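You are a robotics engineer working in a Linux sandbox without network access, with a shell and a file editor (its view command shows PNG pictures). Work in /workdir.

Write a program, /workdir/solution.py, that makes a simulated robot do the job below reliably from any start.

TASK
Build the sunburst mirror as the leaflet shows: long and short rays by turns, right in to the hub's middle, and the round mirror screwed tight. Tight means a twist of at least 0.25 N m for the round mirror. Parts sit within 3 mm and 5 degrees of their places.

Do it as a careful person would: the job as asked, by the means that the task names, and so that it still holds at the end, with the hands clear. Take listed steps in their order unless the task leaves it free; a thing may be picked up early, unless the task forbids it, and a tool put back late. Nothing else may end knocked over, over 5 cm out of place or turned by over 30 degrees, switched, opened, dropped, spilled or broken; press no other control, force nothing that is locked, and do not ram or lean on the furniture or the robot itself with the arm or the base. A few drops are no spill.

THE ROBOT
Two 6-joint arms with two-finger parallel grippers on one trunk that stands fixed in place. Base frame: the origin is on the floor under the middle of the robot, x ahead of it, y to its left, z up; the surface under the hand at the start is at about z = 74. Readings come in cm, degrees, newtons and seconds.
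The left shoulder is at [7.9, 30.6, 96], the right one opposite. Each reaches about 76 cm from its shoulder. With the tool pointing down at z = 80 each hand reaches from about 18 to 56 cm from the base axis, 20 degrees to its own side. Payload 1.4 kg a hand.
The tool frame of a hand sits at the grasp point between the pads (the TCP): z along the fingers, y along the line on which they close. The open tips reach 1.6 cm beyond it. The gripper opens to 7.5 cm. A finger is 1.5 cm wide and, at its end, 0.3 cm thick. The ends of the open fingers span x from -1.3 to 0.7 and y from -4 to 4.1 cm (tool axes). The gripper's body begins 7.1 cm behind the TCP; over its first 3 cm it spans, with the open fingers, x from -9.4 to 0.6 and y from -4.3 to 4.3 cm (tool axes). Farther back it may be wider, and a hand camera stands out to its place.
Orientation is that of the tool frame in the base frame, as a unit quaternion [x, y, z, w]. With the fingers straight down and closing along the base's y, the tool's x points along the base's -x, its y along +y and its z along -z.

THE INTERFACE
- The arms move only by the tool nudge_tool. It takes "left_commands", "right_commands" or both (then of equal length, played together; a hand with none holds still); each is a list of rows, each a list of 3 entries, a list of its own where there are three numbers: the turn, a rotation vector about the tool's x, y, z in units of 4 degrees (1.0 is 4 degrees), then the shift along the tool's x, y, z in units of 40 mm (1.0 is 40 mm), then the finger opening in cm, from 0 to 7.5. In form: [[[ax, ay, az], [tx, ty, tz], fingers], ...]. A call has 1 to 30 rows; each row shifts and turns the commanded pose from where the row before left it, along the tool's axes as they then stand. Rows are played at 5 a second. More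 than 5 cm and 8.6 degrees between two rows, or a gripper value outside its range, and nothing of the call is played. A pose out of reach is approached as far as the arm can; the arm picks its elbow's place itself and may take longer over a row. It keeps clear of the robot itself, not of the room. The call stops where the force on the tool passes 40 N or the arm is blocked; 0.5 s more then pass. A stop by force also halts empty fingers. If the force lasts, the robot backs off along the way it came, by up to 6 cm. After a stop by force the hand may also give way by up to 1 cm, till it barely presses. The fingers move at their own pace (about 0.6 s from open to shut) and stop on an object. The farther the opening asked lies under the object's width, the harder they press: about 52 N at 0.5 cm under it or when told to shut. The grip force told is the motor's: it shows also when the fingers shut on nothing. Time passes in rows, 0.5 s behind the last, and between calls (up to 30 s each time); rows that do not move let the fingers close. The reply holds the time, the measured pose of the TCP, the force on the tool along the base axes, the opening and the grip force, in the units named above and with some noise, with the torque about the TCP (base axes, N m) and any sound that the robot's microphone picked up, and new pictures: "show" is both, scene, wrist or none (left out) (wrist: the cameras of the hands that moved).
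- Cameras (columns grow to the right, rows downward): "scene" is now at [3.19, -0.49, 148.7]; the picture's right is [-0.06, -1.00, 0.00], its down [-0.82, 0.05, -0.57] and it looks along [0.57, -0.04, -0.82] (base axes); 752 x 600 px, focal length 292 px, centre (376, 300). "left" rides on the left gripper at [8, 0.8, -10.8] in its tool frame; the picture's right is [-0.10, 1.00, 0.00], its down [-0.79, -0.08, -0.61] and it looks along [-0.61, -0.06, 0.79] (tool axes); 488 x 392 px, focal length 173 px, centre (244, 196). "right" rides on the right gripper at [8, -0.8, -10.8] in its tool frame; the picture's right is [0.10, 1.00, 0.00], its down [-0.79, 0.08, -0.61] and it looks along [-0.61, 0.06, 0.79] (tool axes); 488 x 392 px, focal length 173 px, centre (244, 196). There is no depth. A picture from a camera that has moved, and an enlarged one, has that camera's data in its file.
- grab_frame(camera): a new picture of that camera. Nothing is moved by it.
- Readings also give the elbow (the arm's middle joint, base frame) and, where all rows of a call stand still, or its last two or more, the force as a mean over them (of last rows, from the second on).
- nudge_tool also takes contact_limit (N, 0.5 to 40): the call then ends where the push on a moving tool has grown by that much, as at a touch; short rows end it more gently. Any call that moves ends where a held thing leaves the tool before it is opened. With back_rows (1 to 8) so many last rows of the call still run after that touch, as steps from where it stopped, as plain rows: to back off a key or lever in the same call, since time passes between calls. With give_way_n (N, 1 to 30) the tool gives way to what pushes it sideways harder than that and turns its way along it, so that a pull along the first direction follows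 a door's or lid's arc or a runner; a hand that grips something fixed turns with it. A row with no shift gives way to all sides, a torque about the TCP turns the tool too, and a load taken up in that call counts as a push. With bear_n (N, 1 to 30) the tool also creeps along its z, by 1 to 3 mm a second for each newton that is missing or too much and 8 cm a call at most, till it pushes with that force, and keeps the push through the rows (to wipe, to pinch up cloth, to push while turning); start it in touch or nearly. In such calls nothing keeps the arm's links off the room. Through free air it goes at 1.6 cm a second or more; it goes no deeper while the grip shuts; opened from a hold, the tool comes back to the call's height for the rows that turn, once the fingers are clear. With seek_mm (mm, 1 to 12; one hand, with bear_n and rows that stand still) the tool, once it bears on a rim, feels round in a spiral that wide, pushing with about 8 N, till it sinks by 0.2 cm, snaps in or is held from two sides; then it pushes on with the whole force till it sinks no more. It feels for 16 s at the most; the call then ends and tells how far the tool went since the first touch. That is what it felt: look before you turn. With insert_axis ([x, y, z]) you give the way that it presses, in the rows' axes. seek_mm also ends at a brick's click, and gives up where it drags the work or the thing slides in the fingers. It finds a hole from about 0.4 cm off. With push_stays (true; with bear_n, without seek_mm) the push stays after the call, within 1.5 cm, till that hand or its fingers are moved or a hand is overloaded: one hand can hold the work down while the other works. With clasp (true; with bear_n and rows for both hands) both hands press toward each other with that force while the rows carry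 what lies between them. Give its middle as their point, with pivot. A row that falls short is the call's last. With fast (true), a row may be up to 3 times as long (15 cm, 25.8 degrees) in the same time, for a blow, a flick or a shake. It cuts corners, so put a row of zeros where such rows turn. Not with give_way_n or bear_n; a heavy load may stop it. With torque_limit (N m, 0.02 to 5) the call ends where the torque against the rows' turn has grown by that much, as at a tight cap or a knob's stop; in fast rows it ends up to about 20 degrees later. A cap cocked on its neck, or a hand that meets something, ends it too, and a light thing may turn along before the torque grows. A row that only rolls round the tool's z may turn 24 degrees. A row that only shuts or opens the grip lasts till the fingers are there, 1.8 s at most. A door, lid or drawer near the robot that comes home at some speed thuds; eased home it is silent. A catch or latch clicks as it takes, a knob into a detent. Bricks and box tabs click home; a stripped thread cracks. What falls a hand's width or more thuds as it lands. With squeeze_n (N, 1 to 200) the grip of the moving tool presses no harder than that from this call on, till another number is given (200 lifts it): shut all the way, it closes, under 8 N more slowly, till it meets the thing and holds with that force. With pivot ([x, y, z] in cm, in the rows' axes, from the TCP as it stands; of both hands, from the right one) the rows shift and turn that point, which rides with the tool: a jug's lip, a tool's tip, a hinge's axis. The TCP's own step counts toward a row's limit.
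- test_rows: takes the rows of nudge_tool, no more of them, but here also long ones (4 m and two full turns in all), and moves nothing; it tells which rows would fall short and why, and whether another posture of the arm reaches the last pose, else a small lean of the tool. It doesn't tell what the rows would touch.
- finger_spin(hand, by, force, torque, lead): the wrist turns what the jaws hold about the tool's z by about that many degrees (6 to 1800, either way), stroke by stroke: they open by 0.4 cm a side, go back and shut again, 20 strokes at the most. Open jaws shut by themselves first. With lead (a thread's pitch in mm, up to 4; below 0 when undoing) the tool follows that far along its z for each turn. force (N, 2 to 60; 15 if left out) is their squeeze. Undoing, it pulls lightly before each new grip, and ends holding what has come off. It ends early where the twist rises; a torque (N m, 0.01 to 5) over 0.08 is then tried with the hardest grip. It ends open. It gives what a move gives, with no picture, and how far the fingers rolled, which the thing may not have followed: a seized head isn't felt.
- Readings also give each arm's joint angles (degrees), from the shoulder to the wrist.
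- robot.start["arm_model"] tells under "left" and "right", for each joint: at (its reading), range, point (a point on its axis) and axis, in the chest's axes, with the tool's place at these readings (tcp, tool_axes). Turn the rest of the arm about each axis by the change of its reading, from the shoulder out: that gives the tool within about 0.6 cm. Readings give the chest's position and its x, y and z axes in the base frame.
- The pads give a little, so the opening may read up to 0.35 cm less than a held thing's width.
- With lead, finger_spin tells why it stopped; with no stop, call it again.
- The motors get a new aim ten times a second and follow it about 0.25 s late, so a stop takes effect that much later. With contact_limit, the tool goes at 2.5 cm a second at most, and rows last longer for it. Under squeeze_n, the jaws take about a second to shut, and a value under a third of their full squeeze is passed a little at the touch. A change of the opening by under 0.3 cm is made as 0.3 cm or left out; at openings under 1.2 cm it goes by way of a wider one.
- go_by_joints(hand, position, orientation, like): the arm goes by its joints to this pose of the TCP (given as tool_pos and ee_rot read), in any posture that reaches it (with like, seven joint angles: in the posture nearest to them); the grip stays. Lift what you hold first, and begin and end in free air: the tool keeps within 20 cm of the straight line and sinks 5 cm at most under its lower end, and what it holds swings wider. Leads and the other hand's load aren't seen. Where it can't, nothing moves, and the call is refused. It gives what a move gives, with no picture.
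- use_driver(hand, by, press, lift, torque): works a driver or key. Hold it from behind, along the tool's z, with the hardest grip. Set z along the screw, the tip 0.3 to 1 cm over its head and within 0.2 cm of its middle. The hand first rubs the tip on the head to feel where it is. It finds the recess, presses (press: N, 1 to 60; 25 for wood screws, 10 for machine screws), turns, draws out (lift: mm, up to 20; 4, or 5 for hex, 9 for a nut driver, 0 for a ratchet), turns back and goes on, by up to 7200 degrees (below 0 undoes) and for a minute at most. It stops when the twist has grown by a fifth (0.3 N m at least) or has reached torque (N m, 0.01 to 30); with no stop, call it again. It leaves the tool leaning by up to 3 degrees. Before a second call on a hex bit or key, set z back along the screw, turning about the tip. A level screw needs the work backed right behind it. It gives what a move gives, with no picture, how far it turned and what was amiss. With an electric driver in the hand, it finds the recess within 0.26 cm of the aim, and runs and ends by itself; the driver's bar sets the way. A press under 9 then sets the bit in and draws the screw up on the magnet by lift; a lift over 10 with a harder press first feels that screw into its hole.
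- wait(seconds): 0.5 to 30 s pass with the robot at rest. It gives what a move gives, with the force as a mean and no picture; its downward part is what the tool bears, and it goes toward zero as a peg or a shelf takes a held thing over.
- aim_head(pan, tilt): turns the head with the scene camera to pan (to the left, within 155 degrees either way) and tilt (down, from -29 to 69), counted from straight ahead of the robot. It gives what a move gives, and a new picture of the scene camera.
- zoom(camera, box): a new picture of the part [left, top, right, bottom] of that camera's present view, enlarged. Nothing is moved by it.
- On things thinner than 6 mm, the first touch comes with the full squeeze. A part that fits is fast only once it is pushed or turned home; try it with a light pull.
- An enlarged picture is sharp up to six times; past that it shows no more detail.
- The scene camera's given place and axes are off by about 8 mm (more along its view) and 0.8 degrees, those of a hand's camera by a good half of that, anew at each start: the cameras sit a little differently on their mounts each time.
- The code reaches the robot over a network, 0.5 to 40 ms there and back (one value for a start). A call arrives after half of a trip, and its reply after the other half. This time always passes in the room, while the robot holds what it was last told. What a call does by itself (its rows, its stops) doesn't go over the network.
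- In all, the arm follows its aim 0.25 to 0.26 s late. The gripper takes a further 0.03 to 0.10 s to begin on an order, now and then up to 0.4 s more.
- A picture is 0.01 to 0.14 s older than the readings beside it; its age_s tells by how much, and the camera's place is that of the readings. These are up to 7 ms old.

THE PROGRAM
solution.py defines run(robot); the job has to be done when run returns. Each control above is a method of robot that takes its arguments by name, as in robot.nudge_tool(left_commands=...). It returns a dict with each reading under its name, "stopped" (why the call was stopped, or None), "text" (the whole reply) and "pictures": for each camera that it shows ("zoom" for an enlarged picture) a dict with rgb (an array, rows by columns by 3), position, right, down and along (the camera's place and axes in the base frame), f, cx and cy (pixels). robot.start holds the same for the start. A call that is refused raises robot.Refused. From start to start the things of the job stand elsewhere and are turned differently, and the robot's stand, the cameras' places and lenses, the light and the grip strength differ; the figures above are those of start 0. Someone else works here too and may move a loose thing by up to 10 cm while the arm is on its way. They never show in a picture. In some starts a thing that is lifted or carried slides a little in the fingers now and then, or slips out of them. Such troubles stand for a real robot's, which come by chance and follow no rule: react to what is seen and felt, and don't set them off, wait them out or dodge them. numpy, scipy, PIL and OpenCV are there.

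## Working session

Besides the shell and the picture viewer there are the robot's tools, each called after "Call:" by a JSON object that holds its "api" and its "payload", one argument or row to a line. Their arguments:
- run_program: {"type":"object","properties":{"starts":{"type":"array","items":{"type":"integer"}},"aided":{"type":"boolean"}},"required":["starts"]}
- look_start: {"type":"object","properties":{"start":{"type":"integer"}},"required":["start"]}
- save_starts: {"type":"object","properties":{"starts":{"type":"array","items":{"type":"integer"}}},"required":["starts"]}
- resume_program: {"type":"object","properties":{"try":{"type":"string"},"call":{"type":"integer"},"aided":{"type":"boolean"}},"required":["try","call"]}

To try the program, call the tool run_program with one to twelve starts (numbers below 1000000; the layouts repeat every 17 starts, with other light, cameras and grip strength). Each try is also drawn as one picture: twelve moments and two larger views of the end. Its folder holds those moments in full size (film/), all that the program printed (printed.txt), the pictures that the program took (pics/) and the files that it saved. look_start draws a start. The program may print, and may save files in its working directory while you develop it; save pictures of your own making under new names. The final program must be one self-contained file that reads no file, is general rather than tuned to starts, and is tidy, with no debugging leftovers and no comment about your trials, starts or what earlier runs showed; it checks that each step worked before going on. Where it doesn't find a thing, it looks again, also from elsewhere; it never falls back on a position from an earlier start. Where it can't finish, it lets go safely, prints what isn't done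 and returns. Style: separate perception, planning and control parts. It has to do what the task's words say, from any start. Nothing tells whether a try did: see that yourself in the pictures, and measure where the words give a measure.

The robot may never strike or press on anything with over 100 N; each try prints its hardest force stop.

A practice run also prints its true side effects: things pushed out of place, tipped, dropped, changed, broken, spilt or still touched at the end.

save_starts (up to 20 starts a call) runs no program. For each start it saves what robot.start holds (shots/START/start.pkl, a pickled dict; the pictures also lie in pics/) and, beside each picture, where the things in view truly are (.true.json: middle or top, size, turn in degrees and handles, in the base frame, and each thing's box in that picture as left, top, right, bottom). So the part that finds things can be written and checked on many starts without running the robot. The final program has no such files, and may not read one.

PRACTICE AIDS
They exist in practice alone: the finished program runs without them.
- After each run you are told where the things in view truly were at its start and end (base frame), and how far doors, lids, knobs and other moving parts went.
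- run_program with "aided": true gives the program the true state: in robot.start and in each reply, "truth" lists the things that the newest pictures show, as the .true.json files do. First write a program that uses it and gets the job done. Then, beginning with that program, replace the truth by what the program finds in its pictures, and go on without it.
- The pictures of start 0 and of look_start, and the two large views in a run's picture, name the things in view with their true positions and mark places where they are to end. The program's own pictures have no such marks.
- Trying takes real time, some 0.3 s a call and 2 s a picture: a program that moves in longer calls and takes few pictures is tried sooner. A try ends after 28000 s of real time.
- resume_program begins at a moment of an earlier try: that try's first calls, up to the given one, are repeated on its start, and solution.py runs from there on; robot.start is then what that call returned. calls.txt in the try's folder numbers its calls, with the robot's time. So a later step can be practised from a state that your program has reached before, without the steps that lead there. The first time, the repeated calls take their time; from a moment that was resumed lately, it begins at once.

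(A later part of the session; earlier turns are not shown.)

```bash
cd /workdir/dev && cat p6_work.py
```

```text
# ---------------------------------------------------------------------------
# Control: the steps of the job
# ---------------------------------------------------------------------------

SLOT_DEPTH = TOOTH_TOP - SLOT_FLOOR
ENTRY = SLOT_DEPTH - 0.1
WIDEST_GAP = 0.15
SNUG, TIGHT = 0.2, 0.55


class Step:
    def __init__(self, hands):
        self.hands, self.bench, self.planner = hands, hands.bench, hands.planner


class HubStep(Step):
    """Draws the hub by its stud to where the rays have room."""

    def run(self):
        hub, plan = self.bench.hub, self.planner.drag()
        if plan is None:
            raise Blocked("the hub's stud is out of reach")
        side, first, last = plan
        arm = self.hands.take_arm(side)
        arm.opening = 3.0
        self.hands.travel(arm, shift(z=3.5) @ first)
        fit = locate_hub(arm.look(outline_points(hub, 1.5)), hub.pose, self.bench.filled)
        error = place_of(fit.pose) - place_of(hub.pose)
        note("drag", side, tilt_of(first), error, fit.support, fit.count)  #dbg
        if fit.support < 0.55 or norm(error) > 1.8:
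            raise Lost("the hub isn't where it was seen")
        first, last = shift(*error) @ first, shift(z=error[2]) @ last
        arm.glide(first, 1.0)
        arm.settle(first @ shift(*STUD_GRIP), shift(*STUD_GRIP))
        arm.grip(0.0)
        if not 0.35 < arm.width < 1.1:
            raise Lost("the fingers missed the hub's stud")
        lead = np.zeros(3)
        for _ in range(4):
            arm.glide(shift(*lead) @ last, 1.0, STUD_GRIP)
            short = (carry(last, STUD_GRIP) - carry(arm.pose, STUD_GRIP)) * [1, 1, 0]
            note("  short", arm.width, short)  #dbg
            if not 0.3 < norm(short) < 3.0:
                break
            lead += short
        self.hands.release(arm, 2.2)
        hub.pose = shift(*self.planner.spot) @ turn(z=yaw_of(hub.pose))


class CheckStep(Step):
    """Looks closely at the rays in their slots, and pushes in those that stand off the hub's middle."""

    def run(self):
        for _ in range(6):
            gaps = self.measure(self.bench.filled)
            wide = [slot for slot, gap in gaps.items() if gap > WIDEST_GAP + 0.04 * len(self.bench.stacked)]
            note("GAPS", np.array([gaps[slot] for slot in sorted(gaps)]), wide); report()  #dbg
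            for slot in wide:
                self.push_in(slot, gaps[slot])
            if not wide:
                return

    def sight(self, camera, slots, blind=False):
        """A picture of the hub with the rays in these slots, and the hub's pose in it."""
        bench = self.bench
        rays = [Part(bench.filled[slot], bench.hub.pose @ slot_pose(slot)) for slot in slots]
        view = camera.look(np.concatenate([outline_points(part, 1.2) for part in [bench.hub] + rays]))
        fit = (follow_hub if blind else locate_hub)(view, bench.hub.pose, bench.filled, shadows_of(bench.stacked))
        note("   check", twist(inverse(bench.hub.pose) @ fit.pose), fit.support, fit.count)  #dbg
        if fit.support < 0.55 or fit.count < 25:
            raise Lost("the hub isn't where it was")
        bench.move_hub(on_table(fit.pose))
        return view, fit.pose

    def cameras(self, doubts):
        """The head's camera, then a hand's at one side after another, as long as rays are in doubt."""
        hands = self.hands
        hands.clear()
        yield hands.head
        for roll in (0.0, -100.0, 100.0, 50.0, -50.0):
            if doubts:
                target = np.mean([place_of(self.bench.hub.pose @ slot_pose(slot)) for slot in doubts], 0)
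                arm = hands.take_arm(min(SIDES, key=lambda side: flat_distance(target, arm_root(side))))
                hands.face(arm, target, roll)
                yield arm

    def measure(self, slots):
        """The gaps of the rays in these slots. A wide one counts only when a second view agrees."""
        bench, gaps, doubts = self.bench, {}, set(slots)
        for camera in self.cameras(doubts):
            view, seat = self.sight(camera, doubts)
            for slot in sorted(doubts):
                gap = gap_in_slot(view, seat, slot, bench.filled[slot], bool(bench.stacked))
                if gap is not None:
                    if gap < 0.7 or slot in gaps:
                        doubts.remove(slot)
                    gaps[slot] = min(gap, gaps.get(slot, gap))
        if doubts:
            bench.filled = {slot: kind for slot, kind in bench.filled.items() if slot not in doubts}
            raise Lost("a ray isn't in its slot")
        return gaps

    def push_in(self, slot, gap):
        choice = self.planner.push_hold(slot)
        if choice is None:
            return
        side, hold = choice
        arm, place = self.hands.take_arm(side), slot_pose(slot) @ shift(gap)
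        arm.opening, local = 2.4, inverse(hold) @ shift(4.5)
        self.hands.travel(arm, self.bench.hub.pose @ place @ hold @ shift(z=-3.0))
        pose = self.sight(arm, [slot], hold[0, 0] > 0)[1] @ place @ hold
        arm.glide(pose, 0.8)
        arm.settle(pose @ local, local, [0.15, 0.04, 0.15, 1.5, 1.5, 0.8])
        arm.grip(0.0)
        before = arm.pose  #dbg
        if arm.width > GRIP_WIDTHS["long"][0]:
            arm.settle(arm.pose @ local @ shift(-gap - 0.04), local, [0.04, 0.06, 0.1, 1.5, 1.5, 0.8], 5)
        note("  PUSH", slot, gap, side, hold[0, 0] > 0, arm.width, twist(inverse(before @ local) @ arm.pose @ local))  #dbg
        self.hands.release(arm, 1.1)


class RayStep(Step):
    """Puts the rays of one kind into their slots."""

    def run(self, kind):
        for _ in range(2 * SLOTS):
            rays = self.bench.loose_of(kind)
            if not rays:
                return
            choice = self.planner.next_ray(kind)
            if choice is None:
                self.hands.move_aside(rays)
                continue
            ray, grasp, slot = choice
            note("SLOT", slot, kind, bearing(carry(self.bench.hub.pose @ slot_pose(slot), [1, 0, 0]) - place_of(self.bench.hub.pose)))  #dbg
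            arm = self.hands.pick(ray, grasp)
            if arm.width > SQUARE_GRIP:
                self.hands.lay_down(arm)
                continue
            self.planner.tried.append((grasp.style, slot))
            self.insert(arm, slot)
            CheckStep(self.hands).measure([slot])
            report()  #dbg

    def sight(self, arm, seat, slot, held, blind):
        """Finds the held ray and the hub in one picture, and gives the hub's pose."""
        load = self.hands.load
        self.hands.check_load(arm)
        near = carry(seat @ turn(z=slot * SLOT_STEP), ring(7.5 if blind else 6.0, 1.0, 8) + [1.5, 0.0, 0.0])
        view = arm.look(np.concatenate([near, outline_points(Part(load.kind, arm.pose @ held), 0.8)]))
        ray = locate_held_ray(view, load.kind, arm.pose, held)
        hub = (follow_hub if blind else locate_hub)(view, seat, self.bench.filled, shadow_of(load.model, ray.pose))
        note("   held", twist(inverse(held) @ inverse(arm.pose) @ ray.pose), ray.support, ray.count, "hub", twist(inverse(seat) @ hub.pose), hub.support, hub.count)  #dbg
        if hub.support < (0.65 if blind else 0.55) or hub.count < 15 or ray.support < 0.5:
            raise Lost("the hub or the held ray isn't seen")
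        load.pose = inverse(arm.pose) @ ray.pose
        return hub.pose

    def insert(self, arm, slot):
        """Lines the ray up over its slot, lowers it short of the middle, then pushes it in."""
        load, hub = self.hands.load, self.bench.hub
        held, seat, blind, bias = load.pose, hub.pose, load.pose[0, 0] > 0, 0.0

        def goal(gap, rise):
            return seat @ slot_pose(slot) @ shift(gap, 0.0, rise - bias) @ inverse(load.pose)

        if blind:
            self.hands.face(arm, place_of(seat), arm.solve(goal(0.0, 0.0))[5])
        else:
            self.hands.travel(arm, goal(0.45, SLOT_DEPTH + 1.8))
        seat = self.sight(arm, seat, slot, held, False)
        held, hub.pose = load.pose, on_table(seat)
        if blind:
            self.hands.travel(arm, goal(0.45, SLOT_DEPTH + 1.5))
        for _ in range(12):
            place, end = seat @ slot_pose(slot) @ shift(z=-bias), carry(load.pose, [1.2, 0.0, 0.0])
            off = twist(inverse(place) @ arm.pose @ load.pose)
            if off[2] < SLOT_DEPTH - 0.35 + 0.4 * bias:
                note("     in", off)  #dbg
                if abs(off[1] + 1.3 * sind(off[5])) < (0.11 if off[2] > 0.15 else 0.22):
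                    break
                if bias > 0.5:
                    raise Blocked("a ray has come down beside its slot")
                bias += 0.3  # beside the slot, the ray must be higher than it seems
                continue
            if not arm.reaches(goal(0.5, ENTRY), -6.0) or abs(load.pose[2, 1] * load.pose[2, 2]) > 0.2:
                raise Blocked("a ray has slid too far in the fingers")
            slant = arm.arc(end) @ place[:3, :3]
            slant /= slant[2]
            entry = off[:3] - slant * (off[2] - ENTRY)
            note("     off", off, entry)  #dbg
            if off[2] < ENTRY + 0.6 and abs(entry[1] + 1.3 * sind(off[5])) < 0.08 and abs(off[5]) < 1.5 and 0.25 < entry[0] < 0.8:
                arm.dip(off[2] - 0.22, end)
            else:
                pose = shift(*place[:3, :3] @ slant * 0.3) @ goal(0.5, ENTRY)
                if off[2] > ENTRY + 0.9:
                    arm.glide(shift(z=0.1) @ pose, 0.8)
                arm.settle(pose @ load.pose @ shift(1.2), load.pose @ shift(1.2), [0.15, 0.04, 0.12, 1.2, 1.0, 0.7])
            seat = self.sight(arm, seat, slot, held, blind)
        else:
            raise Blocked("a ray won't go into its slot")
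        for beyond in (0.3, 0.45):
            arm.glide(goal(-beyond, 0.1), 0.3)
            off = twist(inverse(place) @ arm.pose @ load.pose)
            if off[0] < 0.22:
                break
        note("     end", off)  #dbg
        if off[2] > 0.35:
            arm.dip(off[2] - 0.15, end)
        self.bench.filled[slot], hub.pose = load.kind, on_table(seat)
        self.hands.release(arm, 1.1)


class DiscStep(Step):
    """What the plate and the mirror share: both go over the stud."""

    def take(self, kind):
        CheckStep(self.hands).run()
        part = self.bench.loose_of(kind)[0]
        grasps = self.planner.disc_grasps(part, self.bench.hub.pose @ shift(z=STUD_TOP))
        if not grasps:
            self.hands.rake(part)
        return self.hands.pick(part, grasps[0])

    def sight(self, arm, seat, held, blind):
        """Finds the held part and the hub in one picture, and gives the hub's pose."""
        load = self.hands.load
        self.hands.check_load(arm)
        view = arm.look(np.concatenate([carry(seat, ring(11.0, 1.8, 12)), outline_points(Part(load.kind, arm.pose @ held), 0.8)]))
        disc = locate_held_disc(view, load.model, arm.pose, held)
        covers = [Part(load.kind, disc.pose)] + [plate_on(seat)] * len(self.bench.stacked)
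        hub = (follow_hub if blind else locate_hub)(view, seat, self.bench.filled, shadows_of(covers))
        note("   held", twist(inverse(held) @ inverse(arm.pose) @ disc.pose), disc.support, disc.count, "hub", twist(inverse(seat) @ hub.pose), hub.support, hub.count)  #dbg
        if hub.support < 0.5 or hub.count < 15 or disc.support < 0.5:
            raise Lost(f"the hub or the held {NAMES[load.kind]} isn't seen")
        load.pose = inverse(arm.pose) @ disc.pose
        return hub.pose

    def goal(self, seat, yaw, height):
        """The tool's pose that has the held part at this height over the hub."""
        return seat @ shift(z=height) @ turn(z=yaw - yaw_of(seat)) @ inverse(self.hands.load.pose)

    def thread(self, arm, yaw):
        """Lines the held part up over the stud and lowers it till the stud is in its hole."""
        load, seat = self.hands.load, self.bench.hub.pose
        self.hands.travel(arm, self.goal(seat, yaw, STUD_TOP + 1.5))
        seat = self.sight(arm, seat, load.pose, False)
        held = load.pose
        for _ in range(12):
            end = place_of(load.pose)
            off = carry(inverse(seat) @ arm.pose, end) - [0.0, 0.0, STUD_TOP]
            slant = arm.arc(end) @ seat[:3, :3]
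            slant /= slant[2]
            entry = off - slant * (off[2] + 0.1)
            note("     off", off, entry, tilt_of(inverse(seat) @ arm.pose @ load.pose))  #dbg
            if off[2] < (-0.1 if norm(off[:2]) < 0.1 else -0.25):
                return seat
            if not arm.reaches(self.goal(seat, yaw, STUD_TOP), -6.0):
                raise Blocked(f"the {NAMES[load.kind]} has slid too far in the fingers")
            if off[2] < 0.5 and norm(entry[:2]) < 0.1:
                arm.dip(off[2] + 0.5, end)
            else:
                pose = shift(*seat[:3, :3] @ slant * 0.35) @ self.goal(seat, yaw, STUD_TOP - 0.1)
                if off[2] > 0.9:
                    arm.glide(shift(z=0.1) @ pose, 0.8)
                arm.settle(pose @ load.pose, load.pose, [0.05, 0.05, 0.12, 1.0, 1.0, 3.0])
            seat = self.sight(arm, seat, held, True)
        raise Blocked(f"the {NAMES[load.kind]} won't go over the stud")


class PlateStep(DiscStep):
    """Lays the plate over the stud onto the rays."""

    def run(self):
        arm = self.take("plate")
        top = shift(*carry(self.bench.hub.pose, [0.0, 0.0, STUD_TOP]))
        yaw = self.planner.best_yaw(arm.side, top, inverse(self.hands.load.pose), hand_points(arm.width))[1]
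        seat = self.thread(arm, yaw)
        arm.glide(self.goal(seat, yaw, PLATE_SEAT + 0.05), 0.3)
        self.bench.stacked = [plate_on(on_table(seat))]
        self.hands.release(arm, 1.5)


class MirrorStep(DiscStep):
    """Sets the mirror on the stud and screws it down, pressing so that the hub stays put."""

    def run(self):
        arm = self.take("mirror") if self.bench.lacking("mirror") else self.hands.take_arm("left")
        if self.hands.load:
            self.set_on(arm)
        hold, first, last = self.plan_stroke(arm, [mirror_hold(lean) for lean in MIRROR_LEANS])
        if arm.opening < 7.0 or flat_distance(place_of(arm.pose), place_of(self.bench.hub.pose)) > 3.0:
            arm.opening = 7.4
            self.hands.travel(arm, shift(z=3.0) @ self.axis(first) @ hold)
            self.sight_stack(arm)
            arm.glide(self.axis(first) @ hold, 1.0)
        for _ in range(40):
            self.sight_stack(arm)
            self.clasp(arm, hold, first)
            yaw, torque = self.screw(arm, hold, first, last)
            arm.grip(7.4, squeeze_n=200.0)
            if torque > SNUG and self.sight_stack(arm) > MIRROR_SEAT + 0.25:
                self.unscrew(arm, hold, yaw, first)
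            elif torque >= TIGHT or torque > TIGHT - 0.15 and yaw < first - 150.0:
                self.bench.tight = True
                return arm.glide(arm.pose @ shift(z=-3.0), 1.5)
            else:
                arm.roam(self.circle(arm, hold, yaw, first))
        raise Blocked("the mirror doesn't get tight")

    def plan_stroke(self, arm, holds):
        stroke = self.planner.stroke(arm.side, carry(self.bench.hub.pose, [0.0, 0.0, STUD_TOP]), holds)
        if stroke is None:
            raise Blocked("the hand can't turn over the hub")
        return stroke

    def axis(self, yaw):
        return self.bench.stacked[-1].pose @ turn(z=yaw)

    def set_on(self, arm):
        """Sets the held mirror on the stud, gives it a first turn and lets go."""
        _, first, last = self.plan_stroke(arm, [inverse(self.hands.load.pose)])
        seat = self.thread(arm, first)
        hold, self.hands.load = inverse(self.hands.load.pose), None
        self.bench.stacked.append(Part("mirror", shift(*place_of(seat)[:2], (arm.pose @ inverse(hold))[2, 3])))
        arm.follow(self.circle(arm, hold, first, last), 4.0)
        arm.grip(7.4)
        arm.roam(self.circle(arm, hold, last, first))

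    def sight_stack(self, arm):
        """Finds the mirror and the hub, and gives how high the mirror stands on the hub."""
        hub, mirror = self.bench.hub, self.bench.stacked[-1]
        view = arm.look(carry(mirror.pose, ring(11.0, 0.0, 12)))
        disc = locate_disc(view, mirror)
        guess = shift(*place_of(disc.pose)[:2], TABLE) @ turn(z=yaw_of(hub.pose))
        covers = [Part("mirror", disc.pose), plate_on(guess)]
        seat = locate_turned_hub(view, guess, self.bench.filled, shadows_of(covers))
        off = twist(inverse(seat.pose) @ disc.pose)
        note("   see", off[:5], disc.support, "hub", twist(seat.pose), seat.support)  #dbg
        if disc.support < 0.55 or seat.support < 0.55 or norm(off[:2]) > 0.45:
            raise Lost("the mirror isn't on the stud")
        self.bench.move_hub(on_table(seat.pose))
        mirror.pose = shift(*place_of(disc.pose))
        return off[2]

    def circle(self, arm, hold, start, end):
        """The joints on the hand's way round the mirror's axis."""
        shares = eased(math.ceil(abs(end - start) / 7.5) + 1)
        return [arm.solve(self.axis(start + share * (end - start)) @ hold) for share in shares]

    def clasp(self, arm, hold, yaw):
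        arm.settle(self.axis(yaw), inverse(hold), [0.09, 0.09, 0.15, 1.5, 1.5, 3.0], 5)
        before = twist(inverse(self.axis(yaw) @ hold) @ arm.pose)  #dbg
        arm.grip(0.0, squeeze_n=40.0)
        note("  clasp", before, arm.width)  #dbg
        if arm.width < GRIP_WIDTHS["mirror"][0]:
            raise Lost("the fingers missed the mirror")

    def screw(self, arm, hold, yaw, last):
        """Turns the clasped mirror on to the last yaw or till it is tight; gives the yaw and the torque reached."""
        torque = 0.0
        trace = []  #dbg
        while yaw > last + 1.0 and torque < TIGHT:
            step, press = (5.0, 16.0) if torque > SNUG else (16.0, 8.0)
            start, yaw = yaw, max(yaw - step, last)
            arm.follow(self.circle(arm, hold, start, yaw), press)
            torque = abs(arm.torque)
            trace.append(arm.torque)  #dbg
        note("  stroke", np.array(trace), self.hands.link.reply[arm.side + "_force"], twist(inverse(self.axis(yaw) @ hold) @ arm.pose))  #dbg
        return yaw, torque

    def unscrew(self, arm, hold, yaw, first):
        """Frees a mirror that jams before it is down."""
        self.clasp(arm, hold, yaw)
        arm.follow(self.circle(arm, hold, yaw, first), 4.0)
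        arm.grip(7.4, squeeze_n=200.0)
```

```bash
cd /workdir/dev && cat p7_main.py x_dbg.py p5_job.py
```

```text
# ---------------------------------------------------------------------------
# The job
# ---------------------------------------------------------------------------

TROUBLES = (Lost, Blocked, ValueError, ArithmeticError, LookupError, cv2.error)
MOST_ROUNDS, MOST_IDLE_ROUNDS = 70, 16
MOST_ROUNDS, MOST_IDLE_ROUNDS = 30, 9  #dbg


class Job:
    """Works in rounds: clear the hands, look over the table, then do the step that is due."""

    def __init__(self, robot):
        self.hands = Hands(robot)
        self.bench, self.planner = self.hands.bench, self.hands.planner
        self.lookout = Lookout(self.hands)
        self.gaps = {}

    def run(self):
        built = []
        while len(built) < MOST_ROUNDS and built.count(max(built, default=0)) < MOST_IDLE_ROUNDS:
            try:
                if self.round():
                    break
            except TROUBLES as trouble:
                print(f"Looking again: {trouble}.")
                note("TROUBLE", trouble, "" if isinstance(trouble, (Lost, Blocked)) else __import__("traceback").format_exc())  #dbg
            built.append(len(self.bench.built()))
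        self.finish()

    def round(self):
        """Does one round; True if it finds the job done."""
        if "scene" not in self.hands.calibration.told:
            self.begin()
        self.hands.clear()
        checkpoint(self.hands.link.calls, self)  #dbg
        doubtful = self.lookout.survey()
        if doubtful:
            CheckStep(self.hands).measure(doubtful)
        if self.bench.tight and not self.bench.lacking("mirror"):
            self.gaps = CheckStep(self.hands).measure(self.bench.filled)
            note("FINAL", np.array([self.gaps[slot] for slot in sorted(self.gaps)]))  #dbg
            return True
        self.step()
        return False

    def begin(self):
        for side, arm in self.hands.arms.items():
            arm.roam(swing_path(side, arm.joints, self.hands.rest(side), 3.3))
        self.hands.head.aim()

    def step(self):
        hands, bench, kind = self.hands, self.bench, self.bench.next_kind()
        sides = self.lookout.uncalibrated() if not bench.filled else []
        if sides:
            for side in sides:
                self.lookout.calibrate(side)
            return
        if not bench.lacking("mirror"):
            return MirrorStep(hands).run()
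        must_move = self.planner.choose_spot() and kind in RAYS
        in_the_way = [part for part in self.planner.in_the_way(self.planner.spot) if must_move or part.kind != kind]
        if in_the_way and kind in RAYS:
            hands.move_aside(in_the_way)
        elif must_move:
            HubStep(hands).run()
        elif not bench.loose_of(kind):
            raise Lost(f"a {NAMES[kind]} isn't seen")
        elif kind in RAYS:
            RayStep(hands).run(kind)
        else:
            (PlateStep if kind == "plate" else MirrorStep)(hands).run()

    def finish(self):
        """Leaves the hands empty and clear, and tells what isn't done."""
        try:
            self.hands.clear()
        except TROUBLES as trouble:
            print(f"The hands couldn't be taken clear: {trouble}.")
        left = [f"{self.bench.lacking(kind)} x {NAMES[kind]}" for kind in COUNTS if self.bench.lacking(kind) > 0]
        if left:
            print("Not done, still to go on the hub:", ", ".join(left))
        elif not self.bench.tight:
            print("Not done: the round mirror isn't tight.")
        elif max(self.gaps.values(), default=0.0) > 0.3:
            print(f"Not done: a ray stands {10 * max(self.gaps.values()):.0f} mm off the hub's middle.")
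        else:
            print("Done: the sunburst mirror is built and screwed tight.")
        note("END", left, self.bench.tight); report()  #dbg


def run(robot):
    return run_dbg(robot)  #dbg
    Job(robot).run()
import pickle, base64, zlib
np.set_printoptions(precision=2,suppress=True,linewidth=220)
LOG=[]; TRUTH=[]; NOTES=[]; VIEWS=[]; CTX={}
def note(*a):
    l=CTX.get('link'); NOTES.append((f"[{l.calls} {l.reply['time_s']:.0f}s v{len(VIEWS)-1}] " if l else '')+' '.join(f'{x:.2f}' if isinstance(x,float) else str(x) for x in a))
    open('notes.txt','a').write(NOTES[-1]+'\n')
def keep(name,obj): pickle.dump(obj,open(name+'.pkl','wb'))
def keep_view(arm,view,picture):
    d=dict(f=view.f,cx=picture['cx'],cy=picture['cy'],pose=view.pose,truth=list(TRUTH),jpg=cv2.imencode('.png',view.rgb[...,::-1])[1])
    if arm is not None: d.update(side=arm.side,q=arm.joints,tool=arm.pose,w=arm.width)
    view.rec=d; keep(f'v{len(VIEWS):03d}',d); VIEWS.append(1)
def checkpoint(name,obj):
    l=CTX['link']; r,p=l.robot,l.reply; l.robot=l.reply=None; open(f'cp_{name}.pkl','wb').write(zlib.compress(pickle.dumps(obj))); l.robot,l.reply=r,p; note('checkpoint',name)
import sys, types
__name__='sol'; sys.modules['sol']=types.ModuleType('sol'); sys.modules['sol'].__getattr__=lambda n,g=globals(): g[n] if n in g else (_ for _ in ()).throw(AttributeError(n))
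CP=None
def restore(robot):
    if CP is None: return None
    obj,n=pickle.loads(zlib.decompress(base64.b64decode(CP))),0
    link=obj.hands.link; link.robot=robot; link.reply=robot.start; CTX['link']=link; return obj
def report():
    h=[t for t in TRUTH if 'hub' in t['name']]
    if h:
        h=h[0]; R=[(flat_distance(t['centre'],h['centre'])-RAY_LENGTH[t['name'].split()[0]]/2-BOSS_RADIUS,t['centre'][2],t['tilt'],bearing(np.subtract(t['centre'],h['centre']))) for t in TRUTH if 'ray' in t['name'] and flat_distance(t['centre'],h['centre'])<12]
        note('TRUE hub',h['centre'],h['yaw'],'gaps',' '.join(f'{b:.0f}:{a:.2f}'+(f'/{z}/{t}' if (z,t%90)!=(75.2,0) else '') for a,z,t,b in R))
def audit(bench):
    report()

def amend_view(view,**k): view.rec.update(k); keep(f'v{len(VIEWS)-1:03d}',view.rec)
def truth_near(kind,pose):
    T=[t for t in TRUTH if t['name'].startswith(kind) and 'centre' in t]
    if kind not in RAYS or not T: return ''
    m=carry(pose,[RAY_LENGTH[kind]/2,0,0]); t=min(T,key=lambda t:flat_distance(t['centre'],m)); return 'true tilt %d dz %.2f'%(t['tilt'],m[2]-t['centre'][2])

def run_dbg(robot):
    try: (restore(robot) or Job(robot)).run()
    finally: keep("log", LOG)
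# ---------------------------------------------------------------------------
# Control: moves that all steps share
# ---------------------------------------------------------------------------

SQUARE_GRIP = 1.2
GRIP_WIDTHS = {"long": (0.8, 1.9), "short": (0.8, 1.9), "plate": (0.6, 1.6), "mirror": (5.2, 6.2)}


class Lost(Exception):
    """A part isn't where it was expected."""


class Hands:
    """Both arms, one at work at a time, and the part that is held, with its pose in the tool's frame."""

    def __init__(self, robot):
        self.link = Link(robot)
        CTX['link'] = self.link  #dbg
        self.calibration = Calibration({
            side: inverse(tool_pose(side, read_joints(side, robot.start))) @ camera_pose(robot.start["pictures"][side])
            for side in SIDES})
        self.arms = {side: Arm(self.link, side, self.calibration) for side in SIDES}
        self.head = Head(self.link, self.calibration)
        self.bench = Bench()
        self.planner = Planner(self.calibration, self.bench)
        self.active, self.load = None, None

    @staticmethod
    def rest(side):
        return arm_joints(side, shift(14.0, 57.0 * SIDES[side], 100.0) @ turn(z=75.0 * SIDES[side]) @ DOWN)

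    def park(self, arm):
        if np.abs(arm.joints - self.rest(arm.side)).max() > 5.0:
            self.go(arm, self.rest(arm.side))

    def take_arm(self, side):
        for other in self.arms.values():
            if other.side != side:
                self.park(other)
        self.active = self.arms[side]
        return self.active

    def clear(self):
        """Lays down or lets go what is held, and takes both hands out of the way."""
        arm = self.active
        if self.load and arm.width > GRIP_WIDTHS[self.load.kind][0]:
            arm.follow(swing_path(arm.side, arm.joints, raised(arm.joints, 2.5), 1.0))
            self.lay_down(arm)
        elif arm and arm.opening == 0.0:
            self.release(arm)
        for arm in self.arms.values():
            self.park(arm)

    def body(self, arm):
        """Points on the hand and on what it holds."""
        held = [carry(self.load.pose, self.load.model.hull)] if self.load else []
        return np.concatenate([hand_points(max(arm.opening, arm.width))] + held)

    def go(self, arm, joints):
        """Takes the arm to these joints, with room for a held part to slide lower."""
        body = self.body(arm)
        body = np.r_[body, body + [0.0, 0.0, 1.0]] if self.load else body
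        path = self.planner.route(arm.side, arm.joints, joints, body)
        if path is None:
            raise Blocked("no free way")
        arm.roam(path)

    def travel(self, arm, pose):
        joints = arm.solve(pose)
        if joint_room(joints) < -8.0:
            raise Blocked("out of reach")
        self.go(arm, joints)

    def face(self, arm, target, roll, distances=(18.0, 22.0, 27.0)):
        """Brings the hand's camera over the target, with about this roll of the wrist."""
        roll = float(np.clip(roll, -100.0, 100.0))
        for distance, share in itertools.product(distances, (1.0, 0.6, 0.0)):
            pose = self.planner.viewpoint(arm.side, target, self.body(arm), roll * share, distance)
            if pose is not None:
                return self.travel(arm, pose)
        raise Blocked("no place to look from")

    def sight(self, arm, part):
        """Finds a loose part with the hand's camera. If it seems a little sunk, the arm errs: gives that shift."""
        view = arm.look(outline_points(part, 1.8))
        amend_view(view, guess=part.pose, kind=part.kind)  #dbg
        floor = Relief(self.bench.floor, [], -1.0)
        fit = locate_ray(view, part, floor) if part.kind in RAYS else locate_disc(view, part)
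        note("  see", twist(inverse(part.pose) @ fit.pose), fit.support, fit.count, "pitch %.1f" % -math.degrees(math.asin(fit.pose[2, 0])), truth_near(part.kind, fit.pose))  #dbg
        part.exact = fit.support > 0.55 and fit.count >= 25
        if not part.exact:
            raise Lost(f"a {NAMES[part.kind]} isn't where it was seen")
        hull = carry(fit.pose, part.model.hull)
        rises = hull[:, 2] - carry(part.pose, part.model.hull)[:, 2]
        alike = part.kind in RAYS and np.ptp(rises) < 0.4 and rises.mean() > -0.6
        error = shift(z=np.clip(min(floor.clearance(hull), rises.mean() * alike), -0.7, 0.0))
        part.pose = inverse(error) @ fit.pose
        return error

    def hover(self, arm, part, grasp):
        """Goes over the part and finds it; gives the grasp as it suits then, and the arm's error."""
        for _ in range(3):
            arm.opening, above = grasp.opening, grasp.pose(part) @ shift(z=-4.0)
            self.travel(arm, above)
            note(part.kind, place_of(part.pose), grasp.style, grasp.sway, grasp.yaw, grasp.opening, grasp.cost)  #dbg
            error = self.sight(arm, part)
            grasp = self.planner.grasp_again(part, grasp)
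            if grasp is None:
                raise Blocked(f"a {NAMES[part.kind]} can't be taken as planned")
            off = twist(inverse(above) @ grasp.pose(part) @ shift(z=-4.0))
            if norm(off[:3]) < 1.3 and norm(off[3:]) < 12.0:
                return grasp, error
        raise Lost(f"a {NAMES[part.kind]} doesn't stay where it is seen")

    def pick(self, part, grasp):
        arm = self.take_arm(grasp.side)
        part.tried.append(grasp.style)
        grasp, error = self.hover(arm, part, grasp)
        arm.opening, pose = grasp.opening, error @ grasp.pose(part)
        arm.glide(pose @ shift(z=-2.5), 1.0)
        arm.glide(pose, 1.0)
        arm.settle(pose @ shift(*PINCH), shift(*PINCH), COARSE * (1.0 if part.kind in RAYS else 0.7))
        arm.grip(0.0)
        note("  width", arm.width, twist(inverse(pose) @ arm.pose), grasp.sway, grasp.opening, grasp.cost)  #dbg
        held = inverse(grasp.hold)
        if part.kind in RAYS:
            slid = twist(grasp.hold @ inverse(arm.pose) @ error @ part.pose)[:3] * [1, 0, 1]
            roll = wrap(roll_of(part.pose) - grasp.sway, 90.0) if arm.width > SQUARE_GRIP else 0.0
            held = held @ shift(*slid) @ turn(x=roll)
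        least, most = GRIP_WIDTHS[part.kind]
        part.exact = False
        if not least < arm.width < most:
            raise Lost(f"the fingers missed a {NAMES[part.kind]}")
        self.bench.loose.remove(part)
        self.load, self.planner.daring = Part(part.kind, held), 0.0
        arm.glide(arm.pose @ shift(z=-2.5), 1.0)
        self.check_load(arm)
        return arm

    def check_load(self, arm):
        if arm.width < GRIP_WIDTHS[self.load.kind][0]:
            raise Lost(f"a {NAMES[self.load.kind]} slipped from the fingers")

    def release(self, arm, spare=1.3):
        """Opens the fingers by so much and draws the hand back along them."""
        arm.grip(min(arm.width + spare, 7.4))
        self.load = None
        arm.glide(arm.pose @ shift(z=-3.0), 1.5)

    def set_down_here(self, arm):
        room = self.planner.relief().clearance(carry(arm.pose, self.body(arm)))
        arm.glide(shift(z=-max(room - 0.2, 0.0)) @ arm.pose, 1.0)
        self.release(arm)

    def lay_down(self, arm):
        """Lays the held part on free ground."""
        kind, place = self.load.kind, self.planner.resting_place(arm.side, self.load)
        if place is None:
            self.set_down_here(arm)
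            raise Blocked(f"no room to lay a {NAMES[kind]} down")
        tool, pose = place
        note("  lay", kind, twist(pose), tilt_of(tool))  #dbg
        self.travel(arm, shift(z=2.5) @ tool)
        self.check_load(arm)
        arm.glide(tool, 0.8)
        self.release(arm, 1.5)
        self.bench.loose.append(Part(kind, pose))

    def move_aside(self, parts):
        """Brings one of these parts to where it is out of the way and easy to take."""
        choice = self.planner.easiest_grasp(parts)
        part, grasp = choice or (min(parts, key=lambda part: len(part.tried)), None)
        if grasp is None or grasp.cost > 16.0 and ("rake",) not in part.tried and self.planner.rake(part):
            self.rake(part)
        else:
            self.lay_down(self.pick(part, grasp))

    def rake(self, part):
        """Draws a part that can't be taken where it lies nearer, with the shut fingers."""
        part.tried.append(("rake",))
        plan = self.planner.rake(part)
        if plan is None:
            self.planner.daring, part.exact = min(self.planner.daring + 0.5, 1.0), False
            raise Blocked(f"a {NAMES[part.kind]} lies where it can't be taken")
        side, first, last = plan
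        arm, seen = self.take_arm(side), carry(part.pose, part.model.balance)
        note("rake", part.kind, seen, side, twist(first), tilt_of(first), twist(last), tilt_of(last))  #dbg
        arm.opening = 0.0
        self.travel(arm, shift(z=3.0) @ first)
        error = self.sight(arm, part)
        error = error @ shift(*carry(part.pose, part.model.balance) - seen)
        arm.glide(error @ first, 1.0)
        arm.settle(error @ first @ shift(*RAKE_TIP), shift(*RAKE_TIP), 1.5 * COARSE)
        arm.glide(error @ last, 0.8, RAKE_TIP)
        arm.glide(shift(z=3.0) @ arm.pose, 1.0)
        arm.opening, part.exact = 3.0, False
        raise Lost(f"a {NAMES[part.kind]} had to be drawn nearer")
```

```bash
cd /workdir/dev && grep -h -B1 -A1 ' see ' ../runs/041*/notes.txt | grep -v '^--' | awk '{print substr($0,1,170)}' | tail -40
```

```text
[420 744s v133]   width 1.09 [ 0.01 -0.09 -0.12  0.01  0.22  0.04] 0.00 3.60 6.36
[448 791s v139] short [ 32.16 -12.31  76.  ] ('left', False, 15.0) 7.00 0.00 3.60 2.21
[449 791s v140]   see [ 0.18  0.03 -0.26  0.64 -0.69 -0.4 ] 0.93 75 pitch -0.7 true tilt 0 dz -0.21
[459 802s v140]   width 1.10 [ 0.03  0.15  0.01  0.01 -0.11 -0.21] 7.00 3.60 7.12
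[480 838s v145] short [ 28.56 -16.76  76.68] ('left', True, 0.0) 0.00 0.00 3.60 2.19
[481 838s v146]   see [-0.08  0.29  0.11  0.28 -0.07 -1.76] 0.93 68 pitch 11.1 true tilt 13 dz -0.05
[488 846s v146]   width 1.10 [0.09 0.05 0.02 0.05 0.21 0.  ] 0.00 3.60 6.55
[594 1027s v166] plate [ 32.44 -31.71  74.8 ] ('right', -1, 0.0) 0.00 100 3.20 4.18
[595 1027s v167]   see [-0.33 -0.12 -0.12  0.    0.    0.  ] 0.65 161 pitch -0.0 
[602 1036s v167]   width 1.00 [-0.05 -0.11 -0.04  0.06  0.22  0.26] 0.00 3.20 4.18
[629 1072s v177] mirror [34.08 51.19 74.67] ('left', 1, 15.0) 0.00 50 7.40 6.13
[630 1072s v178]   see [-0.2  -0.38  0.34 -0.61  1.64 -0.  ] 0.98 77 pitch -0.3 
[635 1078s v178]   width 5.67 [ 0.09 -0.04  0.08  0.37 -0.   -0.12] 0.00 7.40 6.13
[647 1092s v184] mirror [34.22 51.22 74.67] ('left', 1, 15.0) 0.00 50 7.40 6.15
[648 1092s v185]   see [-0.18 -0.39  0.36 -1.23  0.57 -0.  ] 0.99 78 pitch -0.3 
[656 1101s v185]   width 5.63 [-0.01  0.1   0.01  0.31 -0.16 -0.22] 0.00 7.40 6.15
[665 1114s v188]      off [ 0.03 -0.   -0.48] [ 0.18 -0.13 -0.1 ] 0.52
[670 1128s v189]    see [ 0.01 -0.01  2.76 -0.38 -0.17] 0.98 hub [36.66  6.5  73.94  0.38  0.17 -0.01] 0.96
[673 1131s v189]   clasp [ 0.01  0.04 -0.08  0.1  -0.01 -0.13] 5.68
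[685 1150s v189]   stroke [0.04 0.11 0.08 0.06 0.03 0.06 0.08 0.11 0.09 0.04 0.04 0.05] [-1.4, 0.8, 8.7] [ 0.14 -0.02  0.01  0.09  0.43 -0.49]
[689 1158s v190]    see [ 0.01 -0.01  2.68 -0.38 -0.27] 0.99 hub [36.63  6.48 73.94  0.38  0.27 -0.13] 0.96
[694 1163s v190]   clasp [-0.03  0.05  0.01 -0.44  0.48 -0.4 ] 5.67
[706 1182s v190]   stroke [0.04 0.08 0.07 0.03 0.08 0.07 0.08 0.07 0.05 0.09 0.1  0.04] [-1.5, 1.3, 6.9] [ 0.17 -0.03  0.17  0.13  0.16 -0.36]
[710 1190s v191]    see [ 0.   -0.    2.62 -0.33 -0.22] 0.99 hub [36.6   6.45 73.96  0.33  0.22 -0.22] 0.95
[713 1193s v191]   clasp [-0.05  0.04  0.12 -0.53 -0.03 -0.83] 5.69
[725 1211s v191]   stroke [0.07 0.09 0.06 0.06 0.1  0.05 0.08 0.07 0.04 0.04 0.06 0.04] [-2.8, 2.1, 6.9] [ 0.12 -0.04  0.23  0.31  0.14 -0.25]
[729 1219s v192]    see [ 0.   -0.    2.55 -0.46 -0.3 ] 0.99 hub [36.55  6.45 73.93  0.46  0.3  -0.4 ] 0.95
[733 1223s v192]   clasp [-0.06 -0.04  0.02 -0.57  0.49 -0.34] 5.68
[745 1242s v192]   stroke [0.03 0.09 0.08 0.07 0.06 0.09 0.06 0.05 0.07 0.03 0.08 0.07] [-2.0, 1.1, 7.4] [ 0.04 -0.01  0.2   0.25  0.06 -0.35]
[749 1249s v193]    see [ 0.01 -0.01  2.5  -0.45 -0.28] 0.98 hub [36.53  6.4  73.94  0.45  0.28 -0.61] 0.96
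[752 1252s v193]   clasp [-0.02  0.03  0.06 -0.53  0.49 -0.77] 5.67
[764 1271s v193]   stroke [0.1  0.08 0.09 0.06 0.09 0.1  0.06 0.07 0.07 0.06 0.02 0.05] [-1.9, 2.2, 7.6] [ 0.06 -0.05  0.25  0.13  0.2  -0.23]
[768 1279s v194]    see [ 0.01 -0.    2.44 -0.47 -0.24] 0.98 hub [36.51  6.42 73.92  0.47  0.24 -0.74] 0.96
[770 1281s v194]   clasp [-0.08 -0.06 -0.08  0.06  0.08  0.04] 5.68
[782 1299s v194]   stroke [0.08 0.06 0.08 0.06 0.06 0.07 0.07 0.09 0.1  0.06 0.06 0.09] [-1.9, 3.1, 7.5] [ 0.03  0.02  0.09  0.37 -0.13 -0.29]
[786 1307s v195]    see [ 0.   -0.01  2.38 -0.5  -0.17] 0.98 hub [36.52  6.38 73.92  0.5   0.17 -1.01] 0.96
[790 1312s v195]   clasp [ 0.    0.02  0.06 -0.63  0.57 -0.51] 5.67
[804 1331s v195]   stroke [0.04 0.07 0.04 0.08 0.09 0.17 0.2  0.28 0.32 0.38 0.41 0.43 0.53 0.57] [-3.0, -0.9, 14.8] [ 0.23 -0.03  0.26 -0.15  0.39 -2.92]
[807 1332s v196]    see [-0.    0.03  2.53  0.33 -0.1 ] 0.87 hub [36.67  6.44 73.86 -0.33  0.1  -1.46] 0.97
[810 1342s v196] checkpoint 810
```

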